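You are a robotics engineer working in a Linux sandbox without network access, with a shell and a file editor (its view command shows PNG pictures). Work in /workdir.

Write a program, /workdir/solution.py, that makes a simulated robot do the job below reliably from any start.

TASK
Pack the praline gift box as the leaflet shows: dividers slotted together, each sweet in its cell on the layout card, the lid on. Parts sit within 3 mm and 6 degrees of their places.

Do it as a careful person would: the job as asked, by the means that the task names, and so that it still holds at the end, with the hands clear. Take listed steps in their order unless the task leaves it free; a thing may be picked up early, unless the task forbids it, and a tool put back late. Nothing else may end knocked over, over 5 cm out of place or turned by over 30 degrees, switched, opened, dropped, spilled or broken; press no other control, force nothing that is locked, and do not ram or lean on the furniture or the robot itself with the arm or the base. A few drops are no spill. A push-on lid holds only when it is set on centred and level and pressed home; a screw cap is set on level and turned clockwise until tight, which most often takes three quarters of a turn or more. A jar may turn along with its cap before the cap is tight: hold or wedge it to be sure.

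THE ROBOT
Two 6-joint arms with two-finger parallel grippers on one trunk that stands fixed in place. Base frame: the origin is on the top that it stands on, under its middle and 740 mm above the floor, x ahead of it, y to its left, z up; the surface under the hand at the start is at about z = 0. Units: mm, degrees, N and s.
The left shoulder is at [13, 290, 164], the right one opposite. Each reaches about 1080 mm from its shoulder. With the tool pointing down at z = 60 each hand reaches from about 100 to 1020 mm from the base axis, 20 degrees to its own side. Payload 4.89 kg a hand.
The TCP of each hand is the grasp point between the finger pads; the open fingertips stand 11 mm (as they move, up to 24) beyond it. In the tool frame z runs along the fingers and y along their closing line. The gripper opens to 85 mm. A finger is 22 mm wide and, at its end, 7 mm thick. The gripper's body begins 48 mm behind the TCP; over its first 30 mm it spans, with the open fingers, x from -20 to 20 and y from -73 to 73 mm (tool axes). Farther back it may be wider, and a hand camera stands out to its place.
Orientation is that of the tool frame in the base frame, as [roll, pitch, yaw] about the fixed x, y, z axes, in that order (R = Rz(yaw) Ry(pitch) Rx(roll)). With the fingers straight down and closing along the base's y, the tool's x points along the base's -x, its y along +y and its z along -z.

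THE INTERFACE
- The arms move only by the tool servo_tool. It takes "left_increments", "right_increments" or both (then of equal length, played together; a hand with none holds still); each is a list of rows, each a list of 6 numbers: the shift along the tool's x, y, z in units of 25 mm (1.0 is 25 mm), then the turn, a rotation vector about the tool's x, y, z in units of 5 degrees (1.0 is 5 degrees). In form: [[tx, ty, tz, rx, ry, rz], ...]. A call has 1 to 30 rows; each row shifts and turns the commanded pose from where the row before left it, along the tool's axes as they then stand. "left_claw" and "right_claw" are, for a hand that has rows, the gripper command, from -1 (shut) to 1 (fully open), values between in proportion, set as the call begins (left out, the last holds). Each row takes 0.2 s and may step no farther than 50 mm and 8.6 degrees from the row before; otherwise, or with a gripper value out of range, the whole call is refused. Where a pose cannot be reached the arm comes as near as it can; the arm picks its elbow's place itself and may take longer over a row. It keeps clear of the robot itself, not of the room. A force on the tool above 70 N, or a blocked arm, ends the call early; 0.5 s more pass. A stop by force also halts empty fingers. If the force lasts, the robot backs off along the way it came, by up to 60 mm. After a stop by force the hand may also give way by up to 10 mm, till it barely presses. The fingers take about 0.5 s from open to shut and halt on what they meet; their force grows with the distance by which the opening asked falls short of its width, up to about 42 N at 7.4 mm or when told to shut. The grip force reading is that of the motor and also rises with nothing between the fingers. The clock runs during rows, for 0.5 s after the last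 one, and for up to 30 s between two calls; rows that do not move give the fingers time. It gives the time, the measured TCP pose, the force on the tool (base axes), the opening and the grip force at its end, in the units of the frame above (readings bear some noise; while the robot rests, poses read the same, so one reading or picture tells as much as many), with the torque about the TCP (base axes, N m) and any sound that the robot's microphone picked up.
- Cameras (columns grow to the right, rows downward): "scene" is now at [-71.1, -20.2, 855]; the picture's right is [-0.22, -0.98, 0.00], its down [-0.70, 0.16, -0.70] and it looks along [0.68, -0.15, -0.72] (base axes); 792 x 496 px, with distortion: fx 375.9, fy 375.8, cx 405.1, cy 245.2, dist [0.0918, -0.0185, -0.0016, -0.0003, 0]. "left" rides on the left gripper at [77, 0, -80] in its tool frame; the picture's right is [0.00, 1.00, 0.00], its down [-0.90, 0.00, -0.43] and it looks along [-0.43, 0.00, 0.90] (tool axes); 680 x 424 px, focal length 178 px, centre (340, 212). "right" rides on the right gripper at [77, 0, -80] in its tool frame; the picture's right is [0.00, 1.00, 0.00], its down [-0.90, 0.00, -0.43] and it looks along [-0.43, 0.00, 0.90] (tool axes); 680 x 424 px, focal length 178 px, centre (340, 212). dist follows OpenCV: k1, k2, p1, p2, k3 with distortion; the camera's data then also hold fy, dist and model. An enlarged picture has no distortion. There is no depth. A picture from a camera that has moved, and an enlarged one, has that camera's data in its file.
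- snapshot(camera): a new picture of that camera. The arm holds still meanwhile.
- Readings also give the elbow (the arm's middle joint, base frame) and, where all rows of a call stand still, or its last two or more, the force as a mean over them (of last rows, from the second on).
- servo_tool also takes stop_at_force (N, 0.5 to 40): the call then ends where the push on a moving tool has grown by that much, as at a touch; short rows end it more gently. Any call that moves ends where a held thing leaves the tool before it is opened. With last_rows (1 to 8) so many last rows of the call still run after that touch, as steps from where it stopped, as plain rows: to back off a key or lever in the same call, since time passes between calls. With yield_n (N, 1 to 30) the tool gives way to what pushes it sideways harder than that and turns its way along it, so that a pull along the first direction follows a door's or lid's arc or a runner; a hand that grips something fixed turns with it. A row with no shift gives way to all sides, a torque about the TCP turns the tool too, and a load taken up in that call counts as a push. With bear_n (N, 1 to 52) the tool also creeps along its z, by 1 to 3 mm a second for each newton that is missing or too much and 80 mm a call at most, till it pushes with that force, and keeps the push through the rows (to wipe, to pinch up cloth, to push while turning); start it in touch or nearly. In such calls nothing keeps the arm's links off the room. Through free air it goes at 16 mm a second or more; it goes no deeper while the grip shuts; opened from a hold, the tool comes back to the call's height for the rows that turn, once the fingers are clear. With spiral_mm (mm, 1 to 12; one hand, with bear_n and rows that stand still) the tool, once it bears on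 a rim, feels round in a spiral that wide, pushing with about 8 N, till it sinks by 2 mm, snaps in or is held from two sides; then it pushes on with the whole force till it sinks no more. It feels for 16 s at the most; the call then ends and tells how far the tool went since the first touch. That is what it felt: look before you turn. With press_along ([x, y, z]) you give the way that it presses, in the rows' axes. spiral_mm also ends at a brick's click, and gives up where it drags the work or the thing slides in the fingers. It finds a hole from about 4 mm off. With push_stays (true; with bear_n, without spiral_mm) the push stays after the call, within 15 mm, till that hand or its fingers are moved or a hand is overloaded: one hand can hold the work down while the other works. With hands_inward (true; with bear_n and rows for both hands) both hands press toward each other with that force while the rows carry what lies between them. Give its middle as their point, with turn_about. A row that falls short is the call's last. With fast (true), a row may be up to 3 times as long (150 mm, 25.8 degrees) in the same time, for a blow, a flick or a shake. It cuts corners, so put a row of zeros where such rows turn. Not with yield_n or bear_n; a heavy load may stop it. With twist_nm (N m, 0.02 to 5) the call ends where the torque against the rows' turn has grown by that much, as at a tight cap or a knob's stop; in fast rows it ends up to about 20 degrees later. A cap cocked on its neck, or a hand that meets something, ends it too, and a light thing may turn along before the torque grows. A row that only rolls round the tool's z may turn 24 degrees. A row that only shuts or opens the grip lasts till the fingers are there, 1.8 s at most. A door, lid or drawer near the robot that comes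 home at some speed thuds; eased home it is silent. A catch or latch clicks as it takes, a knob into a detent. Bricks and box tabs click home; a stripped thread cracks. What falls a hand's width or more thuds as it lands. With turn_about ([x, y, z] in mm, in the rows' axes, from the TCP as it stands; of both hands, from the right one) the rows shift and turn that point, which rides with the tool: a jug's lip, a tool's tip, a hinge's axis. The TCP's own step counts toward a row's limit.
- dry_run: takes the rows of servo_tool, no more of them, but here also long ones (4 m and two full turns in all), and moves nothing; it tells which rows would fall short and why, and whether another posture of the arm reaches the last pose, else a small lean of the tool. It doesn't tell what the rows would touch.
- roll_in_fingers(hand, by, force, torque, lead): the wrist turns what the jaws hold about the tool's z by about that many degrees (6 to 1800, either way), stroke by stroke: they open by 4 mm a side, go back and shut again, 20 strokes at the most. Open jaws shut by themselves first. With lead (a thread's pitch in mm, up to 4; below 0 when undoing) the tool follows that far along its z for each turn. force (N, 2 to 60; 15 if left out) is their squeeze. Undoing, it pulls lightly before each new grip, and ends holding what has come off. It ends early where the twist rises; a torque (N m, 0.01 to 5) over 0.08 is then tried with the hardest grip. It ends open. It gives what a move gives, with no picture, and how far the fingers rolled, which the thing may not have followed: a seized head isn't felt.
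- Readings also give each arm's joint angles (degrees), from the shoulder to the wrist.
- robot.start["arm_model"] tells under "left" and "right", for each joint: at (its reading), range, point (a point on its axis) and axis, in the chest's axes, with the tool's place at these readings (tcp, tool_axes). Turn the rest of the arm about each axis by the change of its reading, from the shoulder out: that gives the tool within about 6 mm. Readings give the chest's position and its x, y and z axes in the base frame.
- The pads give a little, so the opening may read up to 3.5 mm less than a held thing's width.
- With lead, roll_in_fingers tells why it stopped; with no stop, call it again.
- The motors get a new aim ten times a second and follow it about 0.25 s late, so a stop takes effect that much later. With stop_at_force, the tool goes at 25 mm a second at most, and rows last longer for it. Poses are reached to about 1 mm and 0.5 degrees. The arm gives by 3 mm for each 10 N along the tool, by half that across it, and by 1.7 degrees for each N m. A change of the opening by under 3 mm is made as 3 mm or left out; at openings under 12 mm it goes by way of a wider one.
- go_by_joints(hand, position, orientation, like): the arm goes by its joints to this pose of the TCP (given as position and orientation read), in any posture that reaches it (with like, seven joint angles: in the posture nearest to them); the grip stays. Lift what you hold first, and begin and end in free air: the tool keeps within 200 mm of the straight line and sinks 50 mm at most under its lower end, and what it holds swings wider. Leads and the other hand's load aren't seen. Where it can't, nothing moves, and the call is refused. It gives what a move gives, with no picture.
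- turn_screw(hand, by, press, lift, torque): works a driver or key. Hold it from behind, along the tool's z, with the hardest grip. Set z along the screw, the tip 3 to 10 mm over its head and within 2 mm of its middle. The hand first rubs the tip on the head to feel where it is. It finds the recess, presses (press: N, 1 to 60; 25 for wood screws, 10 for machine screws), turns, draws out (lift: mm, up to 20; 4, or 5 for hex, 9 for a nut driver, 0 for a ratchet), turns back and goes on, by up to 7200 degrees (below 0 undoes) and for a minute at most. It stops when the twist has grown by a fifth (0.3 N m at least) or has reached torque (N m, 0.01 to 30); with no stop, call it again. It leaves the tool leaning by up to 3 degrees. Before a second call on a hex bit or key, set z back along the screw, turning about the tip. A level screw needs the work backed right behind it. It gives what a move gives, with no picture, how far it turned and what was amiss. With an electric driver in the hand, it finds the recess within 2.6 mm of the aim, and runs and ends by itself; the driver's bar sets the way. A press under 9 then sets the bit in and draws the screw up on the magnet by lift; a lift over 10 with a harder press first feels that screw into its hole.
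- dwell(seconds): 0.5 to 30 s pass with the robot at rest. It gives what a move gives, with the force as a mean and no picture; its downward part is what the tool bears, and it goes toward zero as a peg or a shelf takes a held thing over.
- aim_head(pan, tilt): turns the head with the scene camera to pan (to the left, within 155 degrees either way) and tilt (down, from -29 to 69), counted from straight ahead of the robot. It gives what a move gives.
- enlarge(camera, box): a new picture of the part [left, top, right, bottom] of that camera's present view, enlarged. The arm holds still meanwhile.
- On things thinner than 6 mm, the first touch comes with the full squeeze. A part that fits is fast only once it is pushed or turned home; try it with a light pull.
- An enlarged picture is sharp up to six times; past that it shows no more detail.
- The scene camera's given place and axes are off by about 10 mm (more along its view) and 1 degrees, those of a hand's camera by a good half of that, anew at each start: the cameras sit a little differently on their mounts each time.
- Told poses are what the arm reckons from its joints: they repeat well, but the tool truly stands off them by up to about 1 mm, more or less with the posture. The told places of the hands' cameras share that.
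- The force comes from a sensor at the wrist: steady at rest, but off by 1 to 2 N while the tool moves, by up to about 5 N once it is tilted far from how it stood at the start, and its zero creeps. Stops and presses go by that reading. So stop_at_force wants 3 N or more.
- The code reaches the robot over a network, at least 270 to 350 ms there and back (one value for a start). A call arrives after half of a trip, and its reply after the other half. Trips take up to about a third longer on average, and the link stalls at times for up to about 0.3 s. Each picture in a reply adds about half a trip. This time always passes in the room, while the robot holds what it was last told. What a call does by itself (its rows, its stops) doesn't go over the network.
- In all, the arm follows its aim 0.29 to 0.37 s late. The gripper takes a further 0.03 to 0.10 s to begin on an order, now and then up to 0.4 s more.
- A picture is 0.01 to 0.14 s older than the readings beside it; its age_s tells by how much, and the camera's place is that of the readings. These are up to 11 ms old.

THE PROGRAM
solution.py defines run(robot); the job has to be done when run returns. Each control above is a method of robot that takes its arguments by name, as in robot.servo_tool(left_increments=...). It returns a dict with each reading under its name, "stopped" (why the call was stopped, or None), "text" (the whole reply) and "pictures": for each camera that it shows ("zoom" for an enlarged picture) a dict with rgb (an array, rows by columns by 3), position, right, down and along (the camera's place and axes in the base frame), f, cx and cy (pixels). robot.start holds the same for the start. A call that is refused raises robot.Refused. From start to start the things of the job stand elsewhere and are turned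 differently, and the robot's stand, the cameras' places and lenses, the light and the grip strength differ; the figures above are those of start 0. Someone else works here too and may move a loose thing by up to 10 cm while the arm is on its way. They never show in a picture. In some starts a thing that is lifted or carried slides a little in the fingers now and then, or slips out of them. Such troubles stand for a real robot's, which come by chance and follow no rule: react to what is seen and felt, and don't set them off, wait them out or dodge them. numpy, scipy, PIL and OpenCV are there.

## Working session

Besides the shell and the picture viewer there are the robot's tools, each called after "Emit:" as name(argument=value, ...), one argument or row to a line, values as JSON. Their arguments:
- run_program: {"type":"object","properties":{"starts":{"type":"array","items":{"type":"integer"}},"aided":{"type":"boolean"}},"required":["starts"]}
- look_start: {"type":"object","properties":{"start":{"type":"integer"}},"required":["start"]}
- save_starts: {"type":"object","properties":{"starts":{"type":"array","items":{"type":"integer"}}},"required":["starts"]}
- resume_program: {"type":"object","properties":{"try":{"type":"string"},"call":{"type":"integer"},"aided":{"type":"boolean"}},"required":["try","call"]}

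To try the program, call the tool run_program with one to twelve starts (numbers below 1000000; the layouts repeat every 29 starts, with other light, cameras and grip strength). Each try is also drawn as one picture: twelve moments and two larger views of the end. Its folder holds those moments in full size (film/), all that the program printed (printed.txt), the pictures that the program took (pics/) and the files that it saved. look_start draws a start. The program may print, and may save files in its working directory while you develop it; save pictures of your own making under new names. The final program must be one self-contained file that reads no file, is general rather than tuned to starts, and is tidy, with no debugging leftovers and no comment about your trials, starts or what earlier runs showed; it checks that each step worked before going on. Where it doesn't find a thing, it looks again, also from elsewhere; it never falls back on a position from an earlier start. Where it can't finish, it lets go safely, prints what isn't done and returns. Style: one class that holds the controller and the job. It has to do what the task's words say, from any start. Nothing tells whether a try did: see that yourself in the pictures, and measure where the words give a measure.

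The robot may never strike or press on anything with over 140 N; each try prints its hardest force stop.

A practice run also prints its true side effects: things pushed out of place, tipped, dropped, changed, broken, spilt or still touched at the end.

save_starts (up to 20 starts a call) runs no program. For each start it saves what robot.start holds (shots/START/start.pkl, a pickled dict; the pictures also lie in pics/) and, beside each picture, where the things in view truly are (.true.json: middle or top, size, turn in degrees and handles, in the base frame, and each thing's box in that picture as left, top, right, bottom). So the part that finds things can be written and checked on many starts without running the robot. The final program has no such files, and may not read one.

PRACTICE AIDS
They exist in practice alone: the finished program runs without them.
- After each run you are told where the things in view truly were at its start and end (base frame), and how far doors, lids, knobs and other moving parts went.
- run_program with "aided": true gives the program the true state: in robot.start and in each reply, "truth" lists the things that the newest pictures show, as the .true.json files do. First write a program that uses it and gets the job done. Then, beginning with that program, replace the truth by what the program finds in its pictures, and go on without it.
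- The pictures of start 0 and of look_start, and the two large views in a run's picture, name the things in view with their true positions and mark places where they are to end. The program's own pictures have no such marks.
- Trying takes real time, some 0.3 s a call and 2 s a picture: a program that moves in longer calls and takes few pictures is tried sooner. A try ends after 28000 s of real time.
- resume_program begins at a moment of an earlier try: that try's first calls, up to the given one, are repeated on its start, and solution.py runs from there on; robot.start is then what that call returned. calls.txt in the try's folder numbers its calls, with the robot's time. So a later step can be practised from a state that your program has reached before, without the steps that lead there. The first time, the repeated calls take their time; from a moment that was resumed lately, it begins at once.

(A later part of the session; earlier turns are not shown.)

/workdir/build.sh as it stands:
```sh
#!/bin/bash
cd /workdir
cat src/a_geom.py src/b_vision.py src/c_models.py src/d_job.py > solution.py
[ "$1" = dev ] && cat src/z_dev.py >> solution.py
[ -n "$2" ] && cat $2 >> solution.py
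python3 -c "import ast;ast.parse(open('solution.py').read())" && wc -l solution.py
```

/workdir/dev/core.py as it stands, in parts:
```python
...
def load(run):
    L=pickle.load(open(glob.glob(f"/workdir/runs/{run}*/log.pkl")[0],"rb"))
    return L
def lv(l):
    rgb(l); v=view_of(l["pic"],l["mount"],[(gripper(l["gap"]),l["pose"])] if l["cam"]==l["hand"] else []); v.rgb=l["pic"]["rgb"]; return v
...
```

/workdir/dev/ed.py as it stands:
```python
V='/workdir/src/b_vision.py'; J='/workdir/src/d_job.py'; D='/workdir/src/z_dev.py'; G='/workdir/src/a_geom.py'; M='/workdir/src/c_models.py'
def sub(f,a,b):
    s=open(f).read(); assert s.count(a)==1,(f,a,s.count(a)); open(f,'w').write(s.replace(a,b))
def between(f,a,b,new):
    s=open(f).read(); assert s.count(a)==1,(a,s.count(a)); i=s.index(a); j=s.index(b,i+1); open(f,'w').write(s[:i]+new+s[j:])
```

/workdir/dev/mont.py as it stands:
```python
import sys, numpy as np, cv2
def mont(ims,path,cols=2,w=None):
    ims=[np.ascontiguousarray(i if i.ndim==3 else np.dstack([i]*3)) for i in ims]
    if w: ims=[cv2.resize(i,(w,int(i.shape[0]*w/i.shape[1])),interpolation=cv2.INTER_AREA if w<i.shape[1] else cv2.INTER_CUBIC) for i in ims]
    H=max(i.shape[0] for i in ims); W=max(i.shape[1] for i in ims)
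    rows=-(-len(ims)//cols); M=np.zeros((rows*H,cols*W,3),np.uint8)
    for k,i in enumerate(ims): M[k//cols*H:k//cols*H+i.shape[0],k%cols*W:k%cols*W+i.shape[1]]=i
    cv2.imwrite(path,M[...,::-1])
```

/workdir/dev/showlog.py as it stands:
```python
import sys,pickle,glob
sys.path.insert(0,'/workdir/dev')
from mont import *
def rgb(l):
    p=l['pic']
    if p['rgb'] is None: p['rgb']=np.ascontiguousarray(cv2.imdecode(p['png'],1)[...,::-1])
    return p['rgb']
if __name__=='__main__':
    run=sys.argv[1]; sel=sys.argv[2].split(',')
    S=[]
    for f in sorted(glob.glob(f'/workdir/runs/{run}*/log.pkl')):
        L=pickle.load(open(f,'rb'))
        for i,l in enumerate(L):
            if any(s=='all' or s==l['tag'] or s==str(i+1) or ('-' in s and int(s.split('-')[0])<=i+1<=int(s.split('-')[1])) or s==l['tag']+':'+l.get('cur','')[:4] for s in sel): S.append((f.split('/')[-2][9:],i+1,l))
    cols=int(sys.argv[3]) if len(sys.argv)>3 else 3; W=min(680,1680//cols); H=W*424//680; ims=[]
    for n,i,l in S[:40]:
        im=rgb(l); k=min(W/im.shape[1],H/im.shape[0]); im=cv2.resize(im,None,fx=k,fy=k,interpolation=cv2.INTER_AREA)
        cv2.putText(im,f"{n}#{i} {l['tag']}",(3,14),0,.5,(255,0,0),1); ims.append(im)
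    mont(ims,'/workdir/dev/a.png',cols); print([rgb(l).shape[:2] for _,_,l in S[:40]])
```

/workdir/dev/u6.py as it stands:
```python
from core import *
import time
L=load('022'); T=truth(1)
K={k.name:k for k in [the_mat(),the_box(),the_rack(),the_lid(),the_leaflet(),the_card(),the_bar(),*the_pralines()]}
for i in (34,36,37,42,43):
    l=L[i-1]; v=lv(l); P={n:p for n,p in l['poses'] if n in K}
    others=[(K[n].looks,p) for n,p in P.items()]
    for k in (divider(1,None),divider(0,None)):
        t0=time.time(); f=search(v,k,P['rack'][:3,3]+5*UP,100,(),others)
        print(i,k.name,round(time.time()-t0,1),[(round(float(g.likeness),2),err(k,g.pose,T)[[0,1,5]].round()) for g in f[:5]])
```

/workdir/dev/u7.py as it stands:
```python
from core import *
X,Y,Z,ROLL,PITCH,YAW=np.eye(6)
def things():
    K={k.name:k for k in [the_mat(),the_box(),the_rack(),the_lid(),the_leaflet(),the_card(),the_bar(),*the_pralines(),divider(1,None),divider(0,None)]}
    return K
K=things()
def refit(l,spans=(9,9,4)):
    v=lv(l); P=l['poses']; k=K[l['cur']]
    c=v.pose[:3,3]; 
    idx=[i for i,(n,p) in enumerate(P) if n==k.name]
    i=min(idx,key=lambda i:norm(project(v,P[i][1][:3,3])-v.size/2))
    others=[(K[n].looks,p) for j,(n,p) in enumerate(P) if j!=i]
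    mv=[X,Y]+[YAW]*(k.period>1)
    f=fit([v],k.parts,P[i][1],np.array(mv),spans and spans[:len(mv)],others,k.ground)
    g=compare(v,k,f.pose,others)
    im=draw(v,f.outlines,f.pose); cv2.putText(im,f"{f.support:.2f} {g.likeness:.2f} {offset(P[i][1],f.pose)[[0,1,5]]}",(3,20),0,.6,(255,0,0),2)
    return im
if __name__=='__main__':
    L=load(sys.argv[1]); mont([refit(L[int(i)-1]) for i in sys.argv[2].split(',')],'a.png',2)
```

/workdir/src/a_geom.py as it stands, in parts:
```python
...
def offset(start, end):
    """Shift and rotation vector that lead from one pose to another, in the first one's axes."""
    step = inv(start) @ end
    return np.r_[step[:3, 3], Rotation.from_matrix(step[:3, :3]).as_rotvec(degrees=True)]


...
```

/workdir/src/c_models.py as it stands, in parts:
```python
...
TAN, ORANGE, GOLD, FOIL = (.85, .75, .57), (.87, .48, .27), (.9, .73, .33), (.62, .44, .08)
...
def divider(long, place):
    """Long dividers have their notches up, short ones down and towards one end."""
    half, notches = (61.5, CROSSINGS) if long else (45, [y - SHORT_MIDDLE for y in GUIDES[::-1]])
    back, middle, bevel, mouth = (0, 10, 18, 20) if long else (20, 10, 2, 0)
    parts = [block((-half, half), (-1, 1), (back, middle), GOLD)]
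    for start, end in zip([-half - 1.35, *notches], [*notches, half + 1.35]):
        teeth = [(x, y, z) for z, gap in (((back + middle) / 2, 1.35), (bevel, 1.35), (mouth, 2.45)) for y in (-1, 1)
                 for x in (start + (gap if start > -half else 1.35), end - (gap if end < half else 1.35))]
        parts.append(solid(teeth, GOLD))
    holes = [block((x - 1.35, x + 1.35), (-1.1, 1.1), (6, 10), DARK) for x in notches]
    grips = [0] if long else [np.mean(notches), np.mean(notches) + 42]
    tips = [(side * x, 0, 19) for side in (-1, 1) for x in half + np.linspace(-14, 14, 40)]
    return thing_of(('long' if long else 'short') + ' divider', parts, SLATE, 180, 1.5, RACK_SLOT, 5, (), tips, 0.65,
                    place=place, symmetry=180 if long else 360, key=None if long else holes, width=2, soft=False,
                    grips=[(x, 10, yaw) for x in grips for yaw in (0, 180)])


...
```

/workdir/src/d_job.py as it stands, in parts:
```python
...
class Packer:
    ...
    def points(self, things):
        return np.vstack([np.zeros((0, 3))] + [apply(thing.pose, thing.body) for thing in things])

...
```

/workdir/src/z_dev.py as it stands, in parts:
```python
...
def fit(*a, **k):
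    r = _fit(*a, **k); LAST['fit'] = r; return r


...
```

View /workdir/dev/a.png

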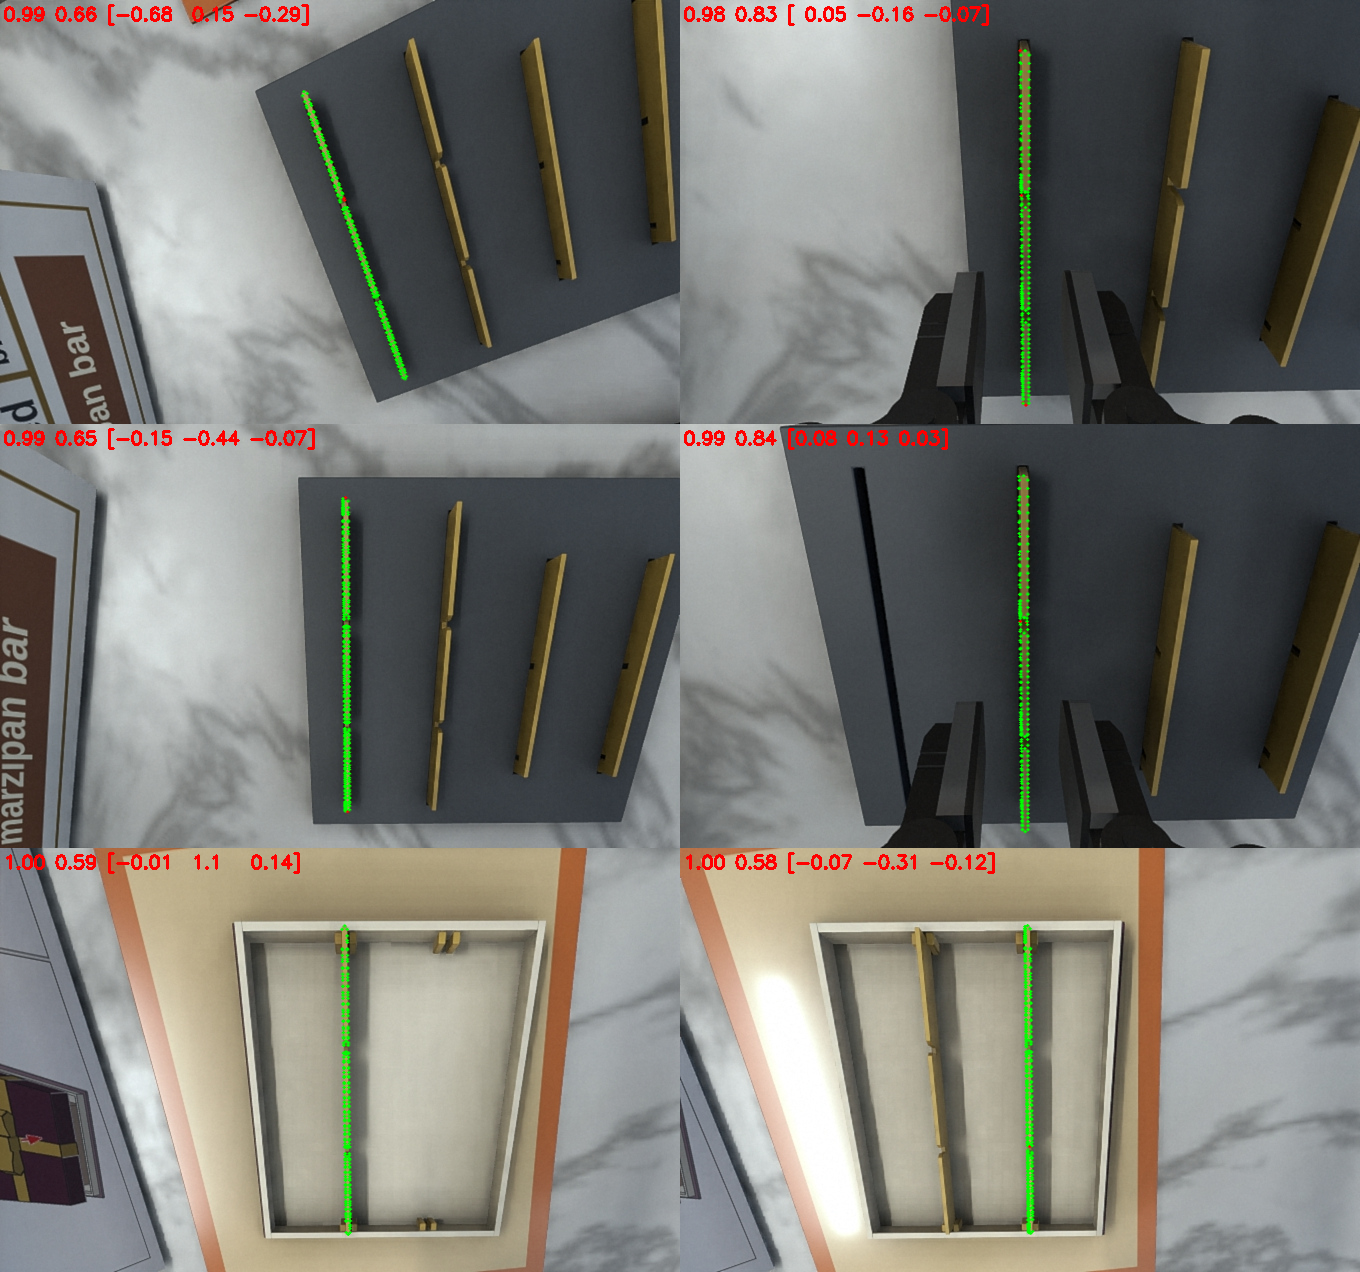

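```bash
cd /workdir/dev && python3 - <<'EOF'
from ed import *
sub(M,"RACK_SLOT, 5, (), tips, 0.65,","RACK_SLOT, 5, (), tips, 0.55,")
EOF
python3 u6.py; cd .. && ./build.sh dev
```

```text
34 long divider 1.9 [(0.76, array([0., 1., 0.])), (0.74, array([-1.,  0.,  0.])), (0.67, array([3., 1., 0.])), (0.65, array([ 92., -35.,  89.])), (0.54, array([-17., -44.,   0.]))]
34 short divider 1.7 [(0.92, array([ 0.,  0., -0.])), (0.89, array([ 2.,  1., -1.])), (0.87, array([0., 1., 0.])), (0.86, array([-2.,  1.,  0.])), (0.85, array([2., 1., 0.]))]
36 long divider 1.8 [(0.76, array([0., 1., 0.])), (0.68, array([3., 1., 0.])), (0.61, array([ 92., -57.,  90.])), (0.6, array([ 92., -50.,  90.])), (0.57, array([ 92.,  -1., -89.]))]
36 short divider 1.6 [(0.93, array([ 0.,  1., -0.])), (0.91, array([ 2.,  1., -0.])), (0.89, array([0., 1., 0.])), (0.88, array([-1.,  1.,  0.])), (0.87, array([-2.,  1., -0.]))]
37 long divider 1.8 [(0.84, array([0., 1., 0.])), (0.81, array([-16., -43.,   0.])), (0.8, array([-16., -43.,  -0.])), (0.78, array([ 0.,  1., -0.])), (0.71, array([3., 1., 0.]))]
37 short divider 1.7 [(0.86, array([-1.,  1.,  0.])), (0.84, array([-3.,  1.,  0.])), (0.82, array([2., 1., 0.])), (0.65, array([16., 45., -1.])), (0.64, array([16., 89., -2.]))]
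42 long divider 1.8 [(0.84, array([0., 1., 0.])), (0.84, array([3., 1., 0.])), (0.77, array([-1.,  0.,  0.])), (0.74, array([ 17., -88.,  -1.])), (0.74, array([11.,  1., -1.]))]
42 short divider 1.7 [(0.91, array([0., 1., 0.])), (0.86, array([-3.,  1., -0.])), (0.86, array([ 1.,  1., -1.])), (0.83, array([ 1.,  1., -1.])), (0.75, array([-5.,  1., -1.]))]
43 long divider 1.8 [(0.8, array([ 0.,  1., -0.])), (0.77, array([0., 1., 0.])), (0.61, array([-16., -87.,   0.])), (0.55, array([-16., -43.,   0.])), (0.48, array([-12., -43.,   0.]))]
43 short divider 1.6 [(0.92, array([0., 1., 0.])), (0.89, array([-1.,  1.,  0.])), (0.88, array([0., 1., 0.])), (0.86, array([3., 1., 0.])), (0.85, array([2., 1., 0.]))]
1204 solution.py
```

Emit:
run_program(
  starts=[1,3,6],
  aided=true,
)

```text
start 1: the program crashed; ended at 442 s after 220 calls; force stops 0; side effects: none; picture: runs/024_start1/film.png
truly, at the start (base frame, mm): gift box middle [761.0, -202.0, 11.0], turned 85.0 degrees; long divider middle [728.0, -415.0, 15.0], turned 90.0 degrees; short divider middle [816.0, -415.0, 15.0], turned 90.0 degrees; long divider middle [684.0, -415.0, 15.0], turned 90.0 degrees; short divider middle [772.0, -415.0, 15.0], turned 90.0 degrees; dark praline middle [686.0, 36.0, 16.0], turned 90.0 degrees; white praline middle [748.0, -18.0, 15.0], turned 90.0 degrees; raspberry praline middle [682.0, 98.0, 16.0], turned 89.0 degrees; pistachio praline middle [733.0, 92.0, 15.0], turned 105.0 degrees; foiled praline middle [681.0, -33.0, 16.0], turned 72.0 degrees; blueberry praline middle [735.0, 37.0, 15.0], turned 93.0 degrees; marzipan bar middle [796.0, 15.0, 15.0], turned 98.0 degrees; ribboned lid middle [790.0, -634.0, 26.0], turned 85.0 degrees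; layout card middle [482.0, -425.0, 89.0], turned 70.0 degrees; praline leaflet middle [530.0, -67.0, 133.0], turned 91.0 degrees
truly, at the end (base frame, mm): gift box middle [760.0, -201.0, 11.0], turned 85.0 degrees; long divider middle [783.0, -204.0, 16.0], turned 85.0 degrees; short divider middle [748.0, -180.0, 16.0], turned 175.0 degrees; long divider middle [741.0, -200.0, 16.0], turned 85.0 degrees; short divider middle [744.0, -221.0, 16.0], turned 175.0 degrees; dark praline middle [686.0, 36.0, 16.0], turned 90.0 degrees; white praline middle [748.0, -18.0, 15.0], turned 90.0 degrees; raspberry praline middle [682.0, 98.0, 16.0], turned 89.0 degrees; pistachio praline middle [733.0, 92.0, 15.0], turned 105.0 degrees; foiled praline middle [681.0, -33.0, 16.0], turned 72.0 degrees; blueberry praline middle [735.0, 37.0, 15.0], turned 93.0 degrees; marzipan bar middle [796.0, 15.0, 15.0], turned 98.0 degrees; ribboned lid middle [790.0, -634.0, 26.0], turned 85.0 degrees; praline leaflet middle [530.0, -67.0, 133.0], turned 91.0 degrees
Trying again: the short divider did not go all the way down.
Trying again: the short divider did not go all the way down.
Trying again: the short divider did not go all the way down.
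solution.py:1179: RuntimeWarning: invalid value encountered in arccos
  if pose is None: s.say('grip', th.name, g[:3, 3].round(), 'lean', round(np.degrees(np.arccos(-g[2, 2]))), 'room', round(room))
calls 220 pics 72 cpu 76 wall 476
Traceback (most recent call last):
  File "solution.py", line 1200, in run
    try: d.run()
         ~~~~~^^
  File "solution.py", line 1104, in run
    self.pack(thing)
    ~~~~~~~~~^^^^^^^
  File "solution.py", line 1195, in pack
    s.cur = th.name; s.say('=====', th.name); super().pack(th)
                                              ~~~~~~~~~~~~^^^^
  File "solution.py", line 1093, in pack
    self.pick(thing, view)
    ~~~~~~~~~^^^^^^^^^^^^^
  File "solution.py", line 1022, in pick
    grip, room = self.best_grip(thing)
                 ~~~~~~~~~~~~~~^^^^^^^
  File "solution.py", line 1179, in best_grip
    if pose is None: s.say('grip', th.name, g[:3, 3].round(), 'lean', round(np.degrees(np.arccos(-g[2, 2]))), 'room', round(room))
                                                                      ~~~~~^^^^^^^^^^^^^^^^^^^^^^^^^^^^^^^^^
ValueError: cannot convert float NaN to integer

start 3: the program ran to its end; ended at 267 s after 122 calls; force stops 0; side effects: pb cross1 is still touched; picture: runs/024_start3/film.png
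truly, at the start (base frame, mm): gift box middle [363.0, 52.0, 11.0], turned -88.0 degrees; long divider middle [372.0, 265.0, 15.0], turned -90.0 degrees; short divider middle [284.0, 265.0, 15.0], turned -90.0 degrees; long divider middle [416.0, 265.0, 15.0], turned -90.0 degrees; short divider middle [328.0, 265.0, 15.0], turned -90.0 degrees; dark praline middle [415.0, -176.0, 16.0], turned -90.0 degrees; white praline middle [363.0, -139.0, 15.0], turned -88.0 degrees; raspberry praline middle [413.0, -230.0, 16.0], turned -99.0 degrees; pistachio praline middle [360.0, -242.0, 15.0], turned -65.0 degrees; foiled praline middle [410.0, -110.0, 16.0], turned -89.0 degrees; blueberry praline middle [365.0, -186.0, 15.0], turned -100.0 degrees; marzipan bar middle [300.0, -167.0, 15.0], turned -93.0 degrees; ribboned lid middle [299.0, 455.0, 26.0], turned -115.0 degrees; praline leaflet middle [605.0, -25.0, 133.0], turned -95.0 degrees; layout card middle [520.0, 438.0, 89.0], turned -98.0 degrees
truly, at the end (base frame, mm): gift box middle [362.0, 52.0, 11.0], turned -88.0 degrees; long divider middle [338.0, 52.0, 16.0], turned -88.0 degrees; short divider middle [284.0, 265.0, 15.0], turned -90.0 degrees; long divider middle [380.0, 54.0, 16.0], turned -88.0 degrees; short divider middle [327.0, 265.0, 34.0], turned -90.0 degrees; dark praline middle [415.0, -176.0, 16.0], turned -90.0 degrees; white praline middle [363.0, -139.0, 15.0], turned -88.0 degrees; raspberry praline middle [413.0, -230.0, 16.0], turned -99.0 degrees; pistachio praline middle [360.0, -242.0, 15.0], turned -65.0 degrees; foiled praline middle [410.0, -110.0, 16.0], turned -89.0 degrees; blueberry praline middle [365.0, -186.0, 15.0], turned -100.0 degrees; marzipan bar middle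 [300.0, -167.0, 15.0], turned -93.0 degrees; ribboned lid middle [299.0, 455.0, 26.0], turned -115.0 degrees; layout card middle [520.0, 438.0, 89.0], turned -98.0 degrees; praline leaflet middle [605.0, -25.0, 133.0], turned -95.0 degrees
Trying again: the short divider did not go all the way down.
Gave up: the short divider did not go all the way down. Not packed: short divider, short divider, dark praline, white praline, raspberry praline, pistachio praline, foiled praline, blueberry praline, marzipan bar, lid.
calls 122 pics 56 cpu 75 wall 302

start 6: the program ran to its end; ended at 275 s after 125 calls; force stops 0; side effects: pb cross1 is still touched; picture: runs/024_start6/film.png
truly, at the start (base frame, mm): gift box middle [732.0, 390.0, 11.0], turned 135.0 degrees; long divider middle [879.0, 221.0, 15.0], turned 135.0 degrees; short divider middle [941.0, 283.0, 15.0], turned 135.0 degrees; long divider middle [848.0, 190.0, 15.0], turned 135.0 degrees; short divider middle [910.0, 252.0, 15.0], turned 135.0 degrees; dark praline middle [534.0, 505.0, 16.0], turned 135.0 degrees; white praline middle [605.0, 509.0, 15.0], turned 134.0 degrees; raspberry praline middle [492.0, 547.0, 16.0], turned 141.0 degrees; pistachio praline middle [535.0, 569.0, 15.0], turned 138.0 degrees; foiled praline middle [575.0, 463.0, 16.0], turned 138.0 degrees; blueberry praline middle [580.0, 551.0, 15.0], turned 135.0 degrees; marzipan bar middle [614.0, 578.0, 15.0], turned 132.0 degrees; ribboned lid middle [1010.0, 85.0, 26.0], turned 162.0 degrees; praline leaflet middle [476.0, 327.0, 133.0], turned 129.0 degrees; layout card middle [782.0, 27.0, 89.0], turned 140.0 degrees
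truly, at the end (base frame, mm): gift box middle [732.0, 390.0, 11.0], turned 134.0 degrees; long divider middle [749.0, 407.0, 16.0], turned 134.0 degrees; short divider middle [941.0, 283.0, 15.0], turned 135.0 degrees; long divider middle [719.0, 378.0, 16.0], turned 134.0 degrees; short divider middle [910.0, 253.0, 34.0], turned 135.0 degrees; dark praline middle [534.0, 505.0, 16.0], turned 135.0 degrees; white praline middle [605.0, 509.0, 15.0], turned 134.0 degrees; raspberry praline middle [492.0, 547.0, 16.0], turned 141.0 degrees; pistachio praline middle [535.0, 569.0, 15.0], turned 138.0 degrees; foiled praline middle [575.0, 463.0, 16.0], turned 138.0 degrees; blueberry praline middle [580.0, 551.0, 15.0], turned 135.0 degrees; marzipan bar middle [614.0, 578.0, 15.0], turned 132.0 degrees; ribboned lid middle [1010.0, 85.0, 26.0], turned 162.0 degrees; layout card middle [782.0, 27.0, 89.0], turned 140.0 degrees; stamp body middle [530.0, -601.0, 37.0], turned -45.0 degrees; praline leaflet middle [476.0, 327.0, 133.0], turned 129.0 degrees
Trying again: the short divider did not go all the way down.
Gave up: the short divider did not go all the way down. Not packed: short divider, short divider, dark praline, white praline, raspberry praline, pistachio praline, foiled praline, blueberry praline, marzipan bar, lid.
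calls 125 pics 54 cpu 70 wall 308
```

```bash
cd /workdir; for r in runs/024*; do echo $r; cut -c1-170 $r/trace.txt | grep -v -e spot | sed -n '/mount/p;/=====/,$p'; done
```

```text
runs/024_start1
[28 #15] mount [-2.66 -6.04  7.01  0.42  0.47  0.71] table -1.38
[55 #36] ===== long divider
[57 #37]   recog long divider 0.64 err [ 1.2  0.4 -1.4  0.7]
[57 #37] measure long divider 1 True 0.99 moved [-0.9 -0.   0.  -0.6] err [ 0.3  0.4 -1.4  0.1]
[57 #37] grip long divider [ 0.  0. 34.] lean 0 room 48
[59 #38] measure long divider 2 True 0.99 moved [0.1 0.1 0.4 0. ] err [ 0.4  0.5 -1.   0.1]
[63 #38] lower 16.4 -> 16.7 [0.0, -0.4, 0.4]
[64 #38] gap 0 -> 1.9 27.8
[68 #39] measure box 1 True 0.92 moved [-0.1 -0.1  0.   0. ] err [ 0.4  0.5 -1.4 -0.4]
[69 #40] inhand long divider 1.9 28.1 err [ 0.4  0.  -0.5 -0.2]
[75 #40] lower 25.7 -> 23.1 [-0.7, 0.3, 0.8]
[76 #40] gap 15 -> 14.8 0.1
[79 #41] measure long divider 1 True 1.00 moved [-0.4  0.4  0.   0.3] err [-0.3  0.8 -1.4 -0.1]
[79 #41] IN PLACE long divider True [-0.4  0.4  0.   0.3]
[79 #41] ===== long divider
[81 #42]   recog long divider 0.67 err [ 0.5  1.  -1.4 -0. ]
[81 #42] measure long divider 1 True 1.00 moved [-0.6 -0.2  0.   0.1] err [-0.1  0.8 -1.4  0.1]
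[81 #42] grip long divider [ 0.  0. 34.] lean 0 room 48
[83 #43] measure long divider 2 True 0.96 moved [ 0.4 -0.   0.8 -0. ] err [ 0.3  0.7 -0.6  0.1]
[85 #43] lower 16.1 -> 16.2 [0.1, -0.1, 0.1]
[86 #43] gap 0 -> 1.9 27.6
[90 #44] measure box 1 True 0.92 moved [-0.1  0.8  0.   0.2] err [ 0.4  0.3 -1.4 -0.2]
[91 #45] inhand long divider 1.9 27.6 err [ 0.6 -0.2 -0.6  0. ]
[97 #45] lower 25.0 -> 21.7 [-0.3, 0.0, 1.1]
[98 #45] gap 15 -> 14.8 0.2
[101 #46] measure long divider 1 True 1.00 moved [0.6 0.7 0.  0.1] err [-0.2  1.  -1.4 -0.1]
[101 #46] IN PLACE long divider True [0.6 0.7 0.  0.1]
[101 #46] ===== short divider
[103 #47]   recog short divider 0.75 err [ 0.1  0.7 -1.4  1. ]
[103 #47] measure short divider 1 True 1.00 moved [-0.1 -0.1  0.  -0.9] err [-0.   0.7 -1.4  0.1]
[103 #47] grip short divider [-16.   0.  34.] lean 0 room 48
[105 #48] measure short divider 2 True 1.00 moved [ 0.2 -0.1  0.5  0.1] err [ 0.1  0.5 -0.9  0.2]
[105 #48] face short divider [0 0] err [ 0.1  0.5 -0.9  0.2]
[108 #48] lower 16.6 -> 17.1 [0.4, 0.0, 0.3]
[109 #48] gap 0 -> 1.9 27.2
[113 #49] measure box 1 True 0.91 moved [0.  0.5 0.  0.1] err [ 0.5  0.8 -1.4 -0.1]
[114 #50] inhand short divider 1.9 27.3 err [ 0.   0.6 -0.9 -0.2]
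[116 #50] lower 24.9 -> 22.4 [-2.0, -0.3, 4.3]
[117 #50] gap 15 -> 14.8 0.1
[120 #51] measure short divider 1 True 1.00 moved [-0.4  0.3  0.   0.1] err [ 0.6  0.5 -1.4 -0. ]
[120 #51] IN PLACE short divider True [-0.4  0.3  0.   0.1]
[120 #51] ===== short divider
[122 #52]   recog short divider 0.74 err [-0.3  0.5 -1.4  1. ]
[122 #52] measure short divider 1 True 1.00 moved [ 0.2  0.   0.  -0.9] err [-0.1  0.5 -1.4  0.1]
[122 #52] grip short divider [-16.   0.  34.] lean 0 room 48
[124 #53] measure short divider 2 True 1.00 moved [ 0.1  0.   0.3 -0. ] err [ 0.   0.5 -1.1  0. ]
[124 #53] face short divider [0 0] err [ 0.   0.5 -1.1  0. ]
[126 #53] lower 15.3 -> 15.2 [0.2, -0.3, 0.4]
[127 #53] gap 0 -> 1.9 27.8
[131 #54] measure box 1 True 0.88 moved [-0.1 -0.1  0.  -0. ] err [ 0.3  0.7 -1.4 -0.1]
[132 #55] inhand short divider 1.9 27.6 err [-0.3 -0.1 -1.5 -0.2]
[144 #55] lower 25.2 -> 11.1 [-0.5, -0.4, 0.0]
[145 #55] LET GO <run_path>.Trouble: the short divider did not go all the way down
[147 #56] inhand short divider 1.9 27.5 err [-0.   0.6 -1.3  0. ]
[150 #56] lower 14.4 -> 12.0 [-2.1, -0.3, 5.9]
[151 #56] gap 15 -> 14.8 0.0
[154 #57]   recog short divider 0.73 err [ 0.   1.3 -1.4  0.5]
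[154 #57] measure short divider 1 True 1.00 moved [ 0.  -0.3  0.  -0.4] err [ 0.1  1.  -1.4  0.1]
[154 #57] grip short divider [-16.   0.  34.] lean 0 room 48
[156 #58] measure short divider 2 True 0.97 moved [ 0.9 -0.1  4.3 -0. ] err [1.  0.8 2.9 0.1]
[156 #58] face short divider [0 0] err [1.  0.8 2.9 0.1]
[158 #58] lower 15.6 -> 15.2 [-1.3, -0.3, 0.5]
[159 #58] gap 0 -> 1.9 27.4
[163 #59] measure box 1 True 0.89 moved [0.2 0.1 0.  0.1] err [ 0.6  0.8 -1.4 -0.1]
[164 #60] inhand short divider 1.9 27.7 err [ 1.3 -0.2  2.4 -0.2]
[169 #60] lower 25.1 -> 11.7 [-1.3, -0.1, 1.6]
[170 #60] LET GO <run_path>.Trouble: the short divider did not go all the way down
[172 #61] inhand short divider 1.9 27.3 err [ 0.7 -0.1  2.6  0.5]
[175 #61] lower 14.6 -> 12.2 [-0.7, -0.2, 0.7]
[176 #61] gap 15 -> 14.8 0.1
[179 #62]   recog short divider 0.74 err [ 0.3  0.8 -1.4  1. ]
[179 #62] measure short divider 1 True 1.00 moved [-0.2 -0.1  0.  -0.9] err [ 0.1  0.8 -1.4  0. ]
[179 #62] grip short divider [-16.   0.  34.] lean 0 room 48
[181 #63] measure short divider 2 True 0.98 moved [ 0.1 -0.1  0.8  0.1] err [ 0.2  0.7 -0.5  0.1]
[181 #63] face short divider [0 0] err [ 0.2  0.7 -0.5  0.1]
[183 #63] lower 16.0 -> 16.2 [-1.1, -0.2, 0.1]
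[184 #63] gap 0 -> 1.9 27.6
[188 #64] measure box 1 True 0.88 moved [-0.2 -0.5  0.  -0. ] err [ 0.4  0.3 -1.4 -0.1]
[189 #65] inhand short divider 1.9 27.9 err [-0.5 -0.6 -1.2  0. ]
[191 #65] lower 25.8 -> 11.9 [-0.7, -0.4, -0.3]
[192 #65] LET GO <run_path>.Trouble: the short divider did not go all the way down
[194 #66] inhand short divider 1.9 27.5 err [-0.3  0.5 -0.8  0.2]
[198 #66] lower 15.0 -> 12.7 [-1.5, 0.4, 4.3]
[199 #66] gap 15 -> 14.8 0.0
[202 #67]   recog short divider 0.74 err [ 0.2  0.7 -1.4  1. ]
[202 #67] measure short divider 1 True 1.00 moved [ 0.1 -0.1  0.  -0.8] err [ 0.3  0.5 -1.4  0.2]
[202 #67] grip short divider [-16.   0.  34.] lean 0 room 48
[204 #68] measure short divider 2 True 1.00 moved [0.1 0.  0.1 0. ] err [ 0.4  0.5 -1.2  0.2]
[204 #68] face short divider [0 0] err [ 0.4  0.5 -1.2  0.2]
[206 #68] lower 15.8 -> 16.0 [-0.5, 0.0, -0.1]
[207 #68] gap 0 -> 1.9 28.0
[211 #69] measure box 1 True 0.88 moved [-0.2  0.3  0.   0. ] err [ 0.2  0.6 -1.4 -0.1]
[212 #70] inhand short divider 1.9 27.7 err [-0.1 -0.3 -1.3  0. ]
[214 #70] lower 25.2 -> 22.6 [-0.5, 0.0, 0.5]
[215 #70] gap 15 -> 14.8 0.0
[218 #71] measure short divider 1 True 1.00 moved [0.8 0.7 0.  0.1] err [ 1.   0.3 -1.4 -0. ]
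[218 #71] IN PLACE short divider True [0.8 0.7 0.  0.1]
[218 #71] ===== dark praline
[220 #72]   recog dark praline 0.89 err [ 0.6  1.  -1.4  0. ]
[220 #72] measure dark praline 1 True 1.00 moved [-0.3 -0.5  0.   0. ] err [ 0.1  1.3 -1.4  0. ]
runs/024_start3
[28 #15] mount [-2.8  -1.76 -9.99 -0.09  0.31 -0.19] table 1.02
[61 #41] ===== long divider
[63 #42]   recog long divider 0.62 err [-1.3 -0.4  1.   0. ]
[63 #42] measure long divider 1 True 1.00 moved [-0.7  0.1  0.  -0.1] err [-0.6 -0.5  1.  -0. ]
[63 #42] grip long divider [ 0.  0. 34.] lean 0 room 51
[65 #43] measure long divider 2 True 0.99 moved [ 0.2 -0.   1.1  0. ] err [-0.8 -0.5  2.1 -0. ]
[68 #43] lower 15.4 -> 15.2 [0.4, 0.3, 0.1]
[69 #43] gap 0 -> 2.0 34.1
[73 #44] measure box 1 True 0.94 moved [ 0.  0.  0. -0.] err [-0.7 -0.   1.   0.1]
[74 #45] inhand long divider 2.0 34.7 err [-0.3  0.2  2.5  0.1] TILT 1
[77 #45] lower 26.2 -> 22.6 [-0.4, 0.6, 1.3]
[78 #45] gap 15 -> 14.8 0.1
[81 #46] measure long divider 1 True 1.00 moved [ 0.   1.1  0.  -0.1] err [-0.4 -0.2  1.   0.1]
[81 #46] IN PLACE long divider True [ 0.   1.1  0.  -0.1]
[81 #46] ===== long divider
[83 #47]   recog long divider 0.58 err [-1.3 -0.3  1.   0.4]
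[83 #47] measure long divider 1 True 1.00 moved [-0.8  0.1  0.  -0.4] err [-0.4 -0.4  1.  -0. ]
[83 #47] grip long divider [ 0.  0. 34.] lean 0 room 51
[85 #48] measure long divider 2 True 0.99 moved [ 0.1 -0.  -0.1  0. ] err [-0.5 -0.4  0.9 -0. ]
[87 #48] lower 16.3 -> 16.0 [0.4, 0.2, 0.5]
[88 #48] gap 0 -> 2.0 34.2
[92 #49] measure box 1 True 0.93 moved [ 0.2 -0.8  0.  -0.1] err [-0.5 -0.8  1.   0. ]
[93 #50] inhand long divider 2.0 34.3 err [-0.5  0.3  0.5 -0.5]
[96 #50] lower 25.5 -> 23.5 [-1.7, 2.0, 5.3]
[97 #50] gap 15 -> 14.8 0.1
[100 #51] measure long divider 1 True 1.00 moved [-0.4  0.9  0.  -0.1] err [-0.3 -0.7  1.  -0. ]
[100 #51] IN PLACE long divider True [-0.4  0.9  0.  -0.1]
[100 #51] ===== short divider
[102 #52]   recog short divider 0.64 err [  -0.5   -0.2    1.  -179.5]
[102 #52] measure short divider 1 True 1.00 moved [-0.1  0.3  0.  -0.5] err [ -0.4  -0.5   1.  180. ]
[102 #52] grip short divider [-16.   0.  34.] lean 0 room 51
[104 #53] measure short divider 2 True 1.00 moved [ 0.1 -0.1 -0.1  0. ] err [ -0.5  -0.4   1.  180. ]
[104 #53] face short divider [0 0] err [ -0.5  -0.4   1.  180. ]
[106 #53] lower 16.1 -> 16.1 [0.3, 0.5, -0.1]
[107 #53] gap 0 -> 2.0 34.7
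[111 #54] measure box 1 True 0.97 moved [ 0.1 -0.4  0.  -0. ] err [-0.4 -0.2  1.   0. ]
[112 #55] inhand short divider 2.0 34.1 err [  -1.2    0.4    1.5 -179.9]
[116 #55] lower 25.0 -> 12.8 [-0.5, -0.3, 1.0]
[117 #55] LET GO <run_path>.Trouble: the short divider did not go all the way down
[119 #56] inhand short divider 2.0 34.5 err [ -0.8   0.1   1.4 179.9]
[121 #56] lower 13.9 -> 4.3 [-0.5, 0.3, 0.1]
runs/024_start6
[28 #15] mount [ -2.2   -3.66 -12.32  -0.35  -0.29   0.2 ] table 1.03
[55 #36] ===== long divider
[57 #37]   recog long divider 0.34 err [ 99.3 -34.    1.  -37.4]
[60 #39]   recog long divider 0.69 err [ 0.7 -0.8  1.  -0.4]
[62 #40]   recog long divider 0.61 err [ 1.7 -0.8  1.   0.3]
[62 #40] measure long divider 1 True 0.98 moved [-0.7  0.   0.  -0.3] err [ 0.9 -0.8  1.   0. ]
[62 #40] grip long divider [ 0.  0. 34.] lean 0 room 51
[64 #41] measure long divider 2 True 0.94 moved [ 0.4 -0.2  1.4 -0. ] err [ 1.3 -0.9  2.4  0. ]
[66 #41] lower 15.8 -> 15.6 [-0.4, -0.1, -0.2]
[67 #41] gap 0 -> 2.0 38.6
[71 #42] measure box 1 True 0.85 moved [ 0.  -0.1  0.  -0. ] err [ 0.9 -0.6  1.  -0.5]
[72 #43] inhand long divider 2.0 38.3 err [ 1.4 -0.7  2.3 -0.1]
[76 #43] lower 26.0 -> 22.3 [-0.3, -0.3, 0.2]
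[77 #43] gap 15 -> 14.9 0.1
[80 #44] measure long divider 1 True 1.00 moved [-0.6 -0.8  0.  -0. ] err [ 1.2 -1.   1.   0.5]
[80 #44] IN PLACE long divider True [-0.6 -0.8  0.  -0. ]
[80 #44] ===== long divider
[82 #45]   recog long divider 0.59 err [ 1.4 -1.4  1.   0.3]
[82 #45] measure long divider 1 True 0.95 moved [-0.6  0.1  0.  -0.3] err [ 0.8 -1.3  1.   0.1]
[82 #45] grip long divider [ 0.  0. 34.] lean 0 room 42
[84 #46] measure long divider 2 True 0.93 moved [ 0.3  0.   0.6 -0. ] err [ 1.1 -1.2  1.6  0. ]
[86 #46] lower 16.0 -> 16.0 [0.0, -0.2, 0.2]
[87 #46] gap 0 -> 2.0 38.5
[91 #47] measure box 1 True 0.87 moved [-0.1 -0.5  0.  -0. ] err [ 0.8 -1.   1.   0.5]
[92 #48] inhand long divider 2.0 38.2 err [ 2.  -0.4  1.2  0.5]
[94 #48] lower 25.9 -> 23.0 [-0.6, -0.2, -0.2]
[95 #48] gap 15 -> 14.9 0.0
[98 #49] measure long divider 1 True 1.00 moved [-0.6 -0.4  0.   0.1] err [ 0.7 -0.7  1.   0.6]
[98 #49] IN PLACE long divider True [-0.6 -0.4  0.   0.1]
[98 #49] ===== short divider
[100 #50]   recog short divider 0.71 err [ 1.  -0.9  1.   0.5]
[100 #50] measure short divider 1 True 1.00 moved [-0.2 -0.3  0.  -0.4] err [ 0.8 -1.2  1.   0.1]
[100 #50] grip short divider [26.  0. 34.] lean 0 room 30
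[102 #51] measure short divider 2 True 0.95 moved [-0.   0.2 -0.1 -0.1] err [ 0.7 -1.1  0.9 -0. ]
[102 #51] face short divider [0 0] err [ 0.7 -1.1  0.9 -0. ]
[105 #51] lower 15.6 -> 15.6 [-0.2, -0.5, -0.2]
[106 #51] gap 0 -> 2.0 38.3
[110 #52] measure box 1 True 0.99 moved [-0.1 -0.1  0.  -0. ] err [ 0.8 -1.1  1.   0.5]
[111 #53] inhand short divider 2.0 38.7 err [ 0.6 -0.6  0.5  0.5]
[116 #53] lower 25.3 -> 16.4 [0.0, -0.2, 1.2]
[117 #53] LET GO <run_path>.Trouble: the short divider did not go all the way down
[119 #54] inhand short divider 2.0 38.0 err [0.7 0.1 1.2 0.2]
[124 #54] lower 14.8 -> 5.4 [-0.9, -0.3, 0.8]
```

```bash
cd /workdir/dev && sed -i "s/round(np.degrees(np.arccos(-g\[2, 2\])))/round(np.degrees(np.arccos(min(1, -g[2, 2]))))/" ../src/z_dev.py && python3 - <<'EOF'
from u7 import *
box=K['box']
for run in ('024_start1','024_start3','024_start6'):
    L=load(run); C=[l for l in L if l['tag']=='calibrate']; nxt=L[[i for i,l in enumerate(L) if l is C[-1]][0]+1]
    V=[]
    for l in C: l['mount']=nxt['mount']; V.append(lv(l))
    T=dict(nxt['poses'])['box']
    print(run)
    for j in range(8):
        part=box.key[j]; others=[([p for p in box.parts if p is not part],T)]
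        R=[]
        for v in V:
            f=fit([v],box.parts,T,np.eye(6),None,(),TAN); others=[([p for p in box.parts if p is not part],f.pose)]
            g=fit([v],[part],f.pose,np.array([X,Y]),None,others,GOLD)
            if g.support>.5: R.append(offset(f.pose,g.pose)[:2])
        print('  ',part.points.mean(0),len(R),np.median(R,0) if R else '', np.std(R,0) if R else '')
EOF
python3 showlog.py 024_start1 49-60 3
```

```text
024_start1
   [-60.5  15.1   9.5] 4 [-0.13  0.1 ] [0.04 0.09]
   [-60.5  20.9   9.5] 4 [-0.16 -0.01] [0.07 0.07]
   [-60.5 -26.9   9.5] 6 [-0.14 -0.05] [0.07 0.07]
   [-60.5 -21.1   9.5] 5 [-0.06 -0.21] [0.05 0.16]
   [60.5 15.1  9.5] 4 [-0.01  0.07] [0.15 0.04]
   [60.5 20.9  9.5] 4 [ 0.14 -0.04] [0.17 0.02]
   [ 60.5 -26.9   9.5] 4 [-0.01  0.22] [0.11 0.05]
   [ 60.5 -21.1   9.5] 4 [0.08 0.09] [0.25 0.07]
024_start3
   [-60.5  15.1   9.5] 4 [-0.07  0.08] [0.04 0.14]
   [-60.5  20.9   9.5] 4 [-0.33 -0.07] [0.15 0.03]
   [-60.5 -26.9   9.5] 4 [-0.12  0.02] [0.09 0.05]
   [-60.5 -21.1   9.5] 4 [-0.14  0.03] [0.12 0.06]
   [60.5 15.1  9.5] 4 [0.12 0.08] [0.11 0.07]
   [60.5 20.9  9.5] 4 [ 0.29 -0.07] [0.09 0.03]
   [ 60.5 -26.9   9.5] 5 [0.1  0.01] [0.07 0.07]
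   [ 60.5 -21.1   9.5] 5 [ 0.06 -0.11] [0.14 0.05]
024_start6
   [-60.5  15.1   9.5] 4 [-0.12  0.05] [0.04 0.03]
   [-60.5  20.9   9.5] 4 [-0.19 -0.01] [0.13 0.04]
   [-60.5 -26.9   9.5] 4 [-0.01  0.01] [0.09 0.06]
   [-60.5 -21.1   9.5] 4 [-0.08  0.11] [0.12 0.04]
   [60.5 15.1  9.5] 4 [0.04 0.12] [0.11 0.1 ]
   [60.5 20.9  9.5] 4 [ 0.07 -0.13] [0.11 0.1 ]
   [ 60.5 -26.9   9.5] 6 [0.09 0.13] [0.37 0.08]
   [ 60.5 -21.1   9.5] 5 [-0.03 -0.03] [0.09 0.12]
[(424, 680), (424, 680), (424, 680), (424, 680), (424, 680), (424, 680), (424, 680), (424, 680), (424, 680), (424, 680), (424, 680), (424, 680)]
```

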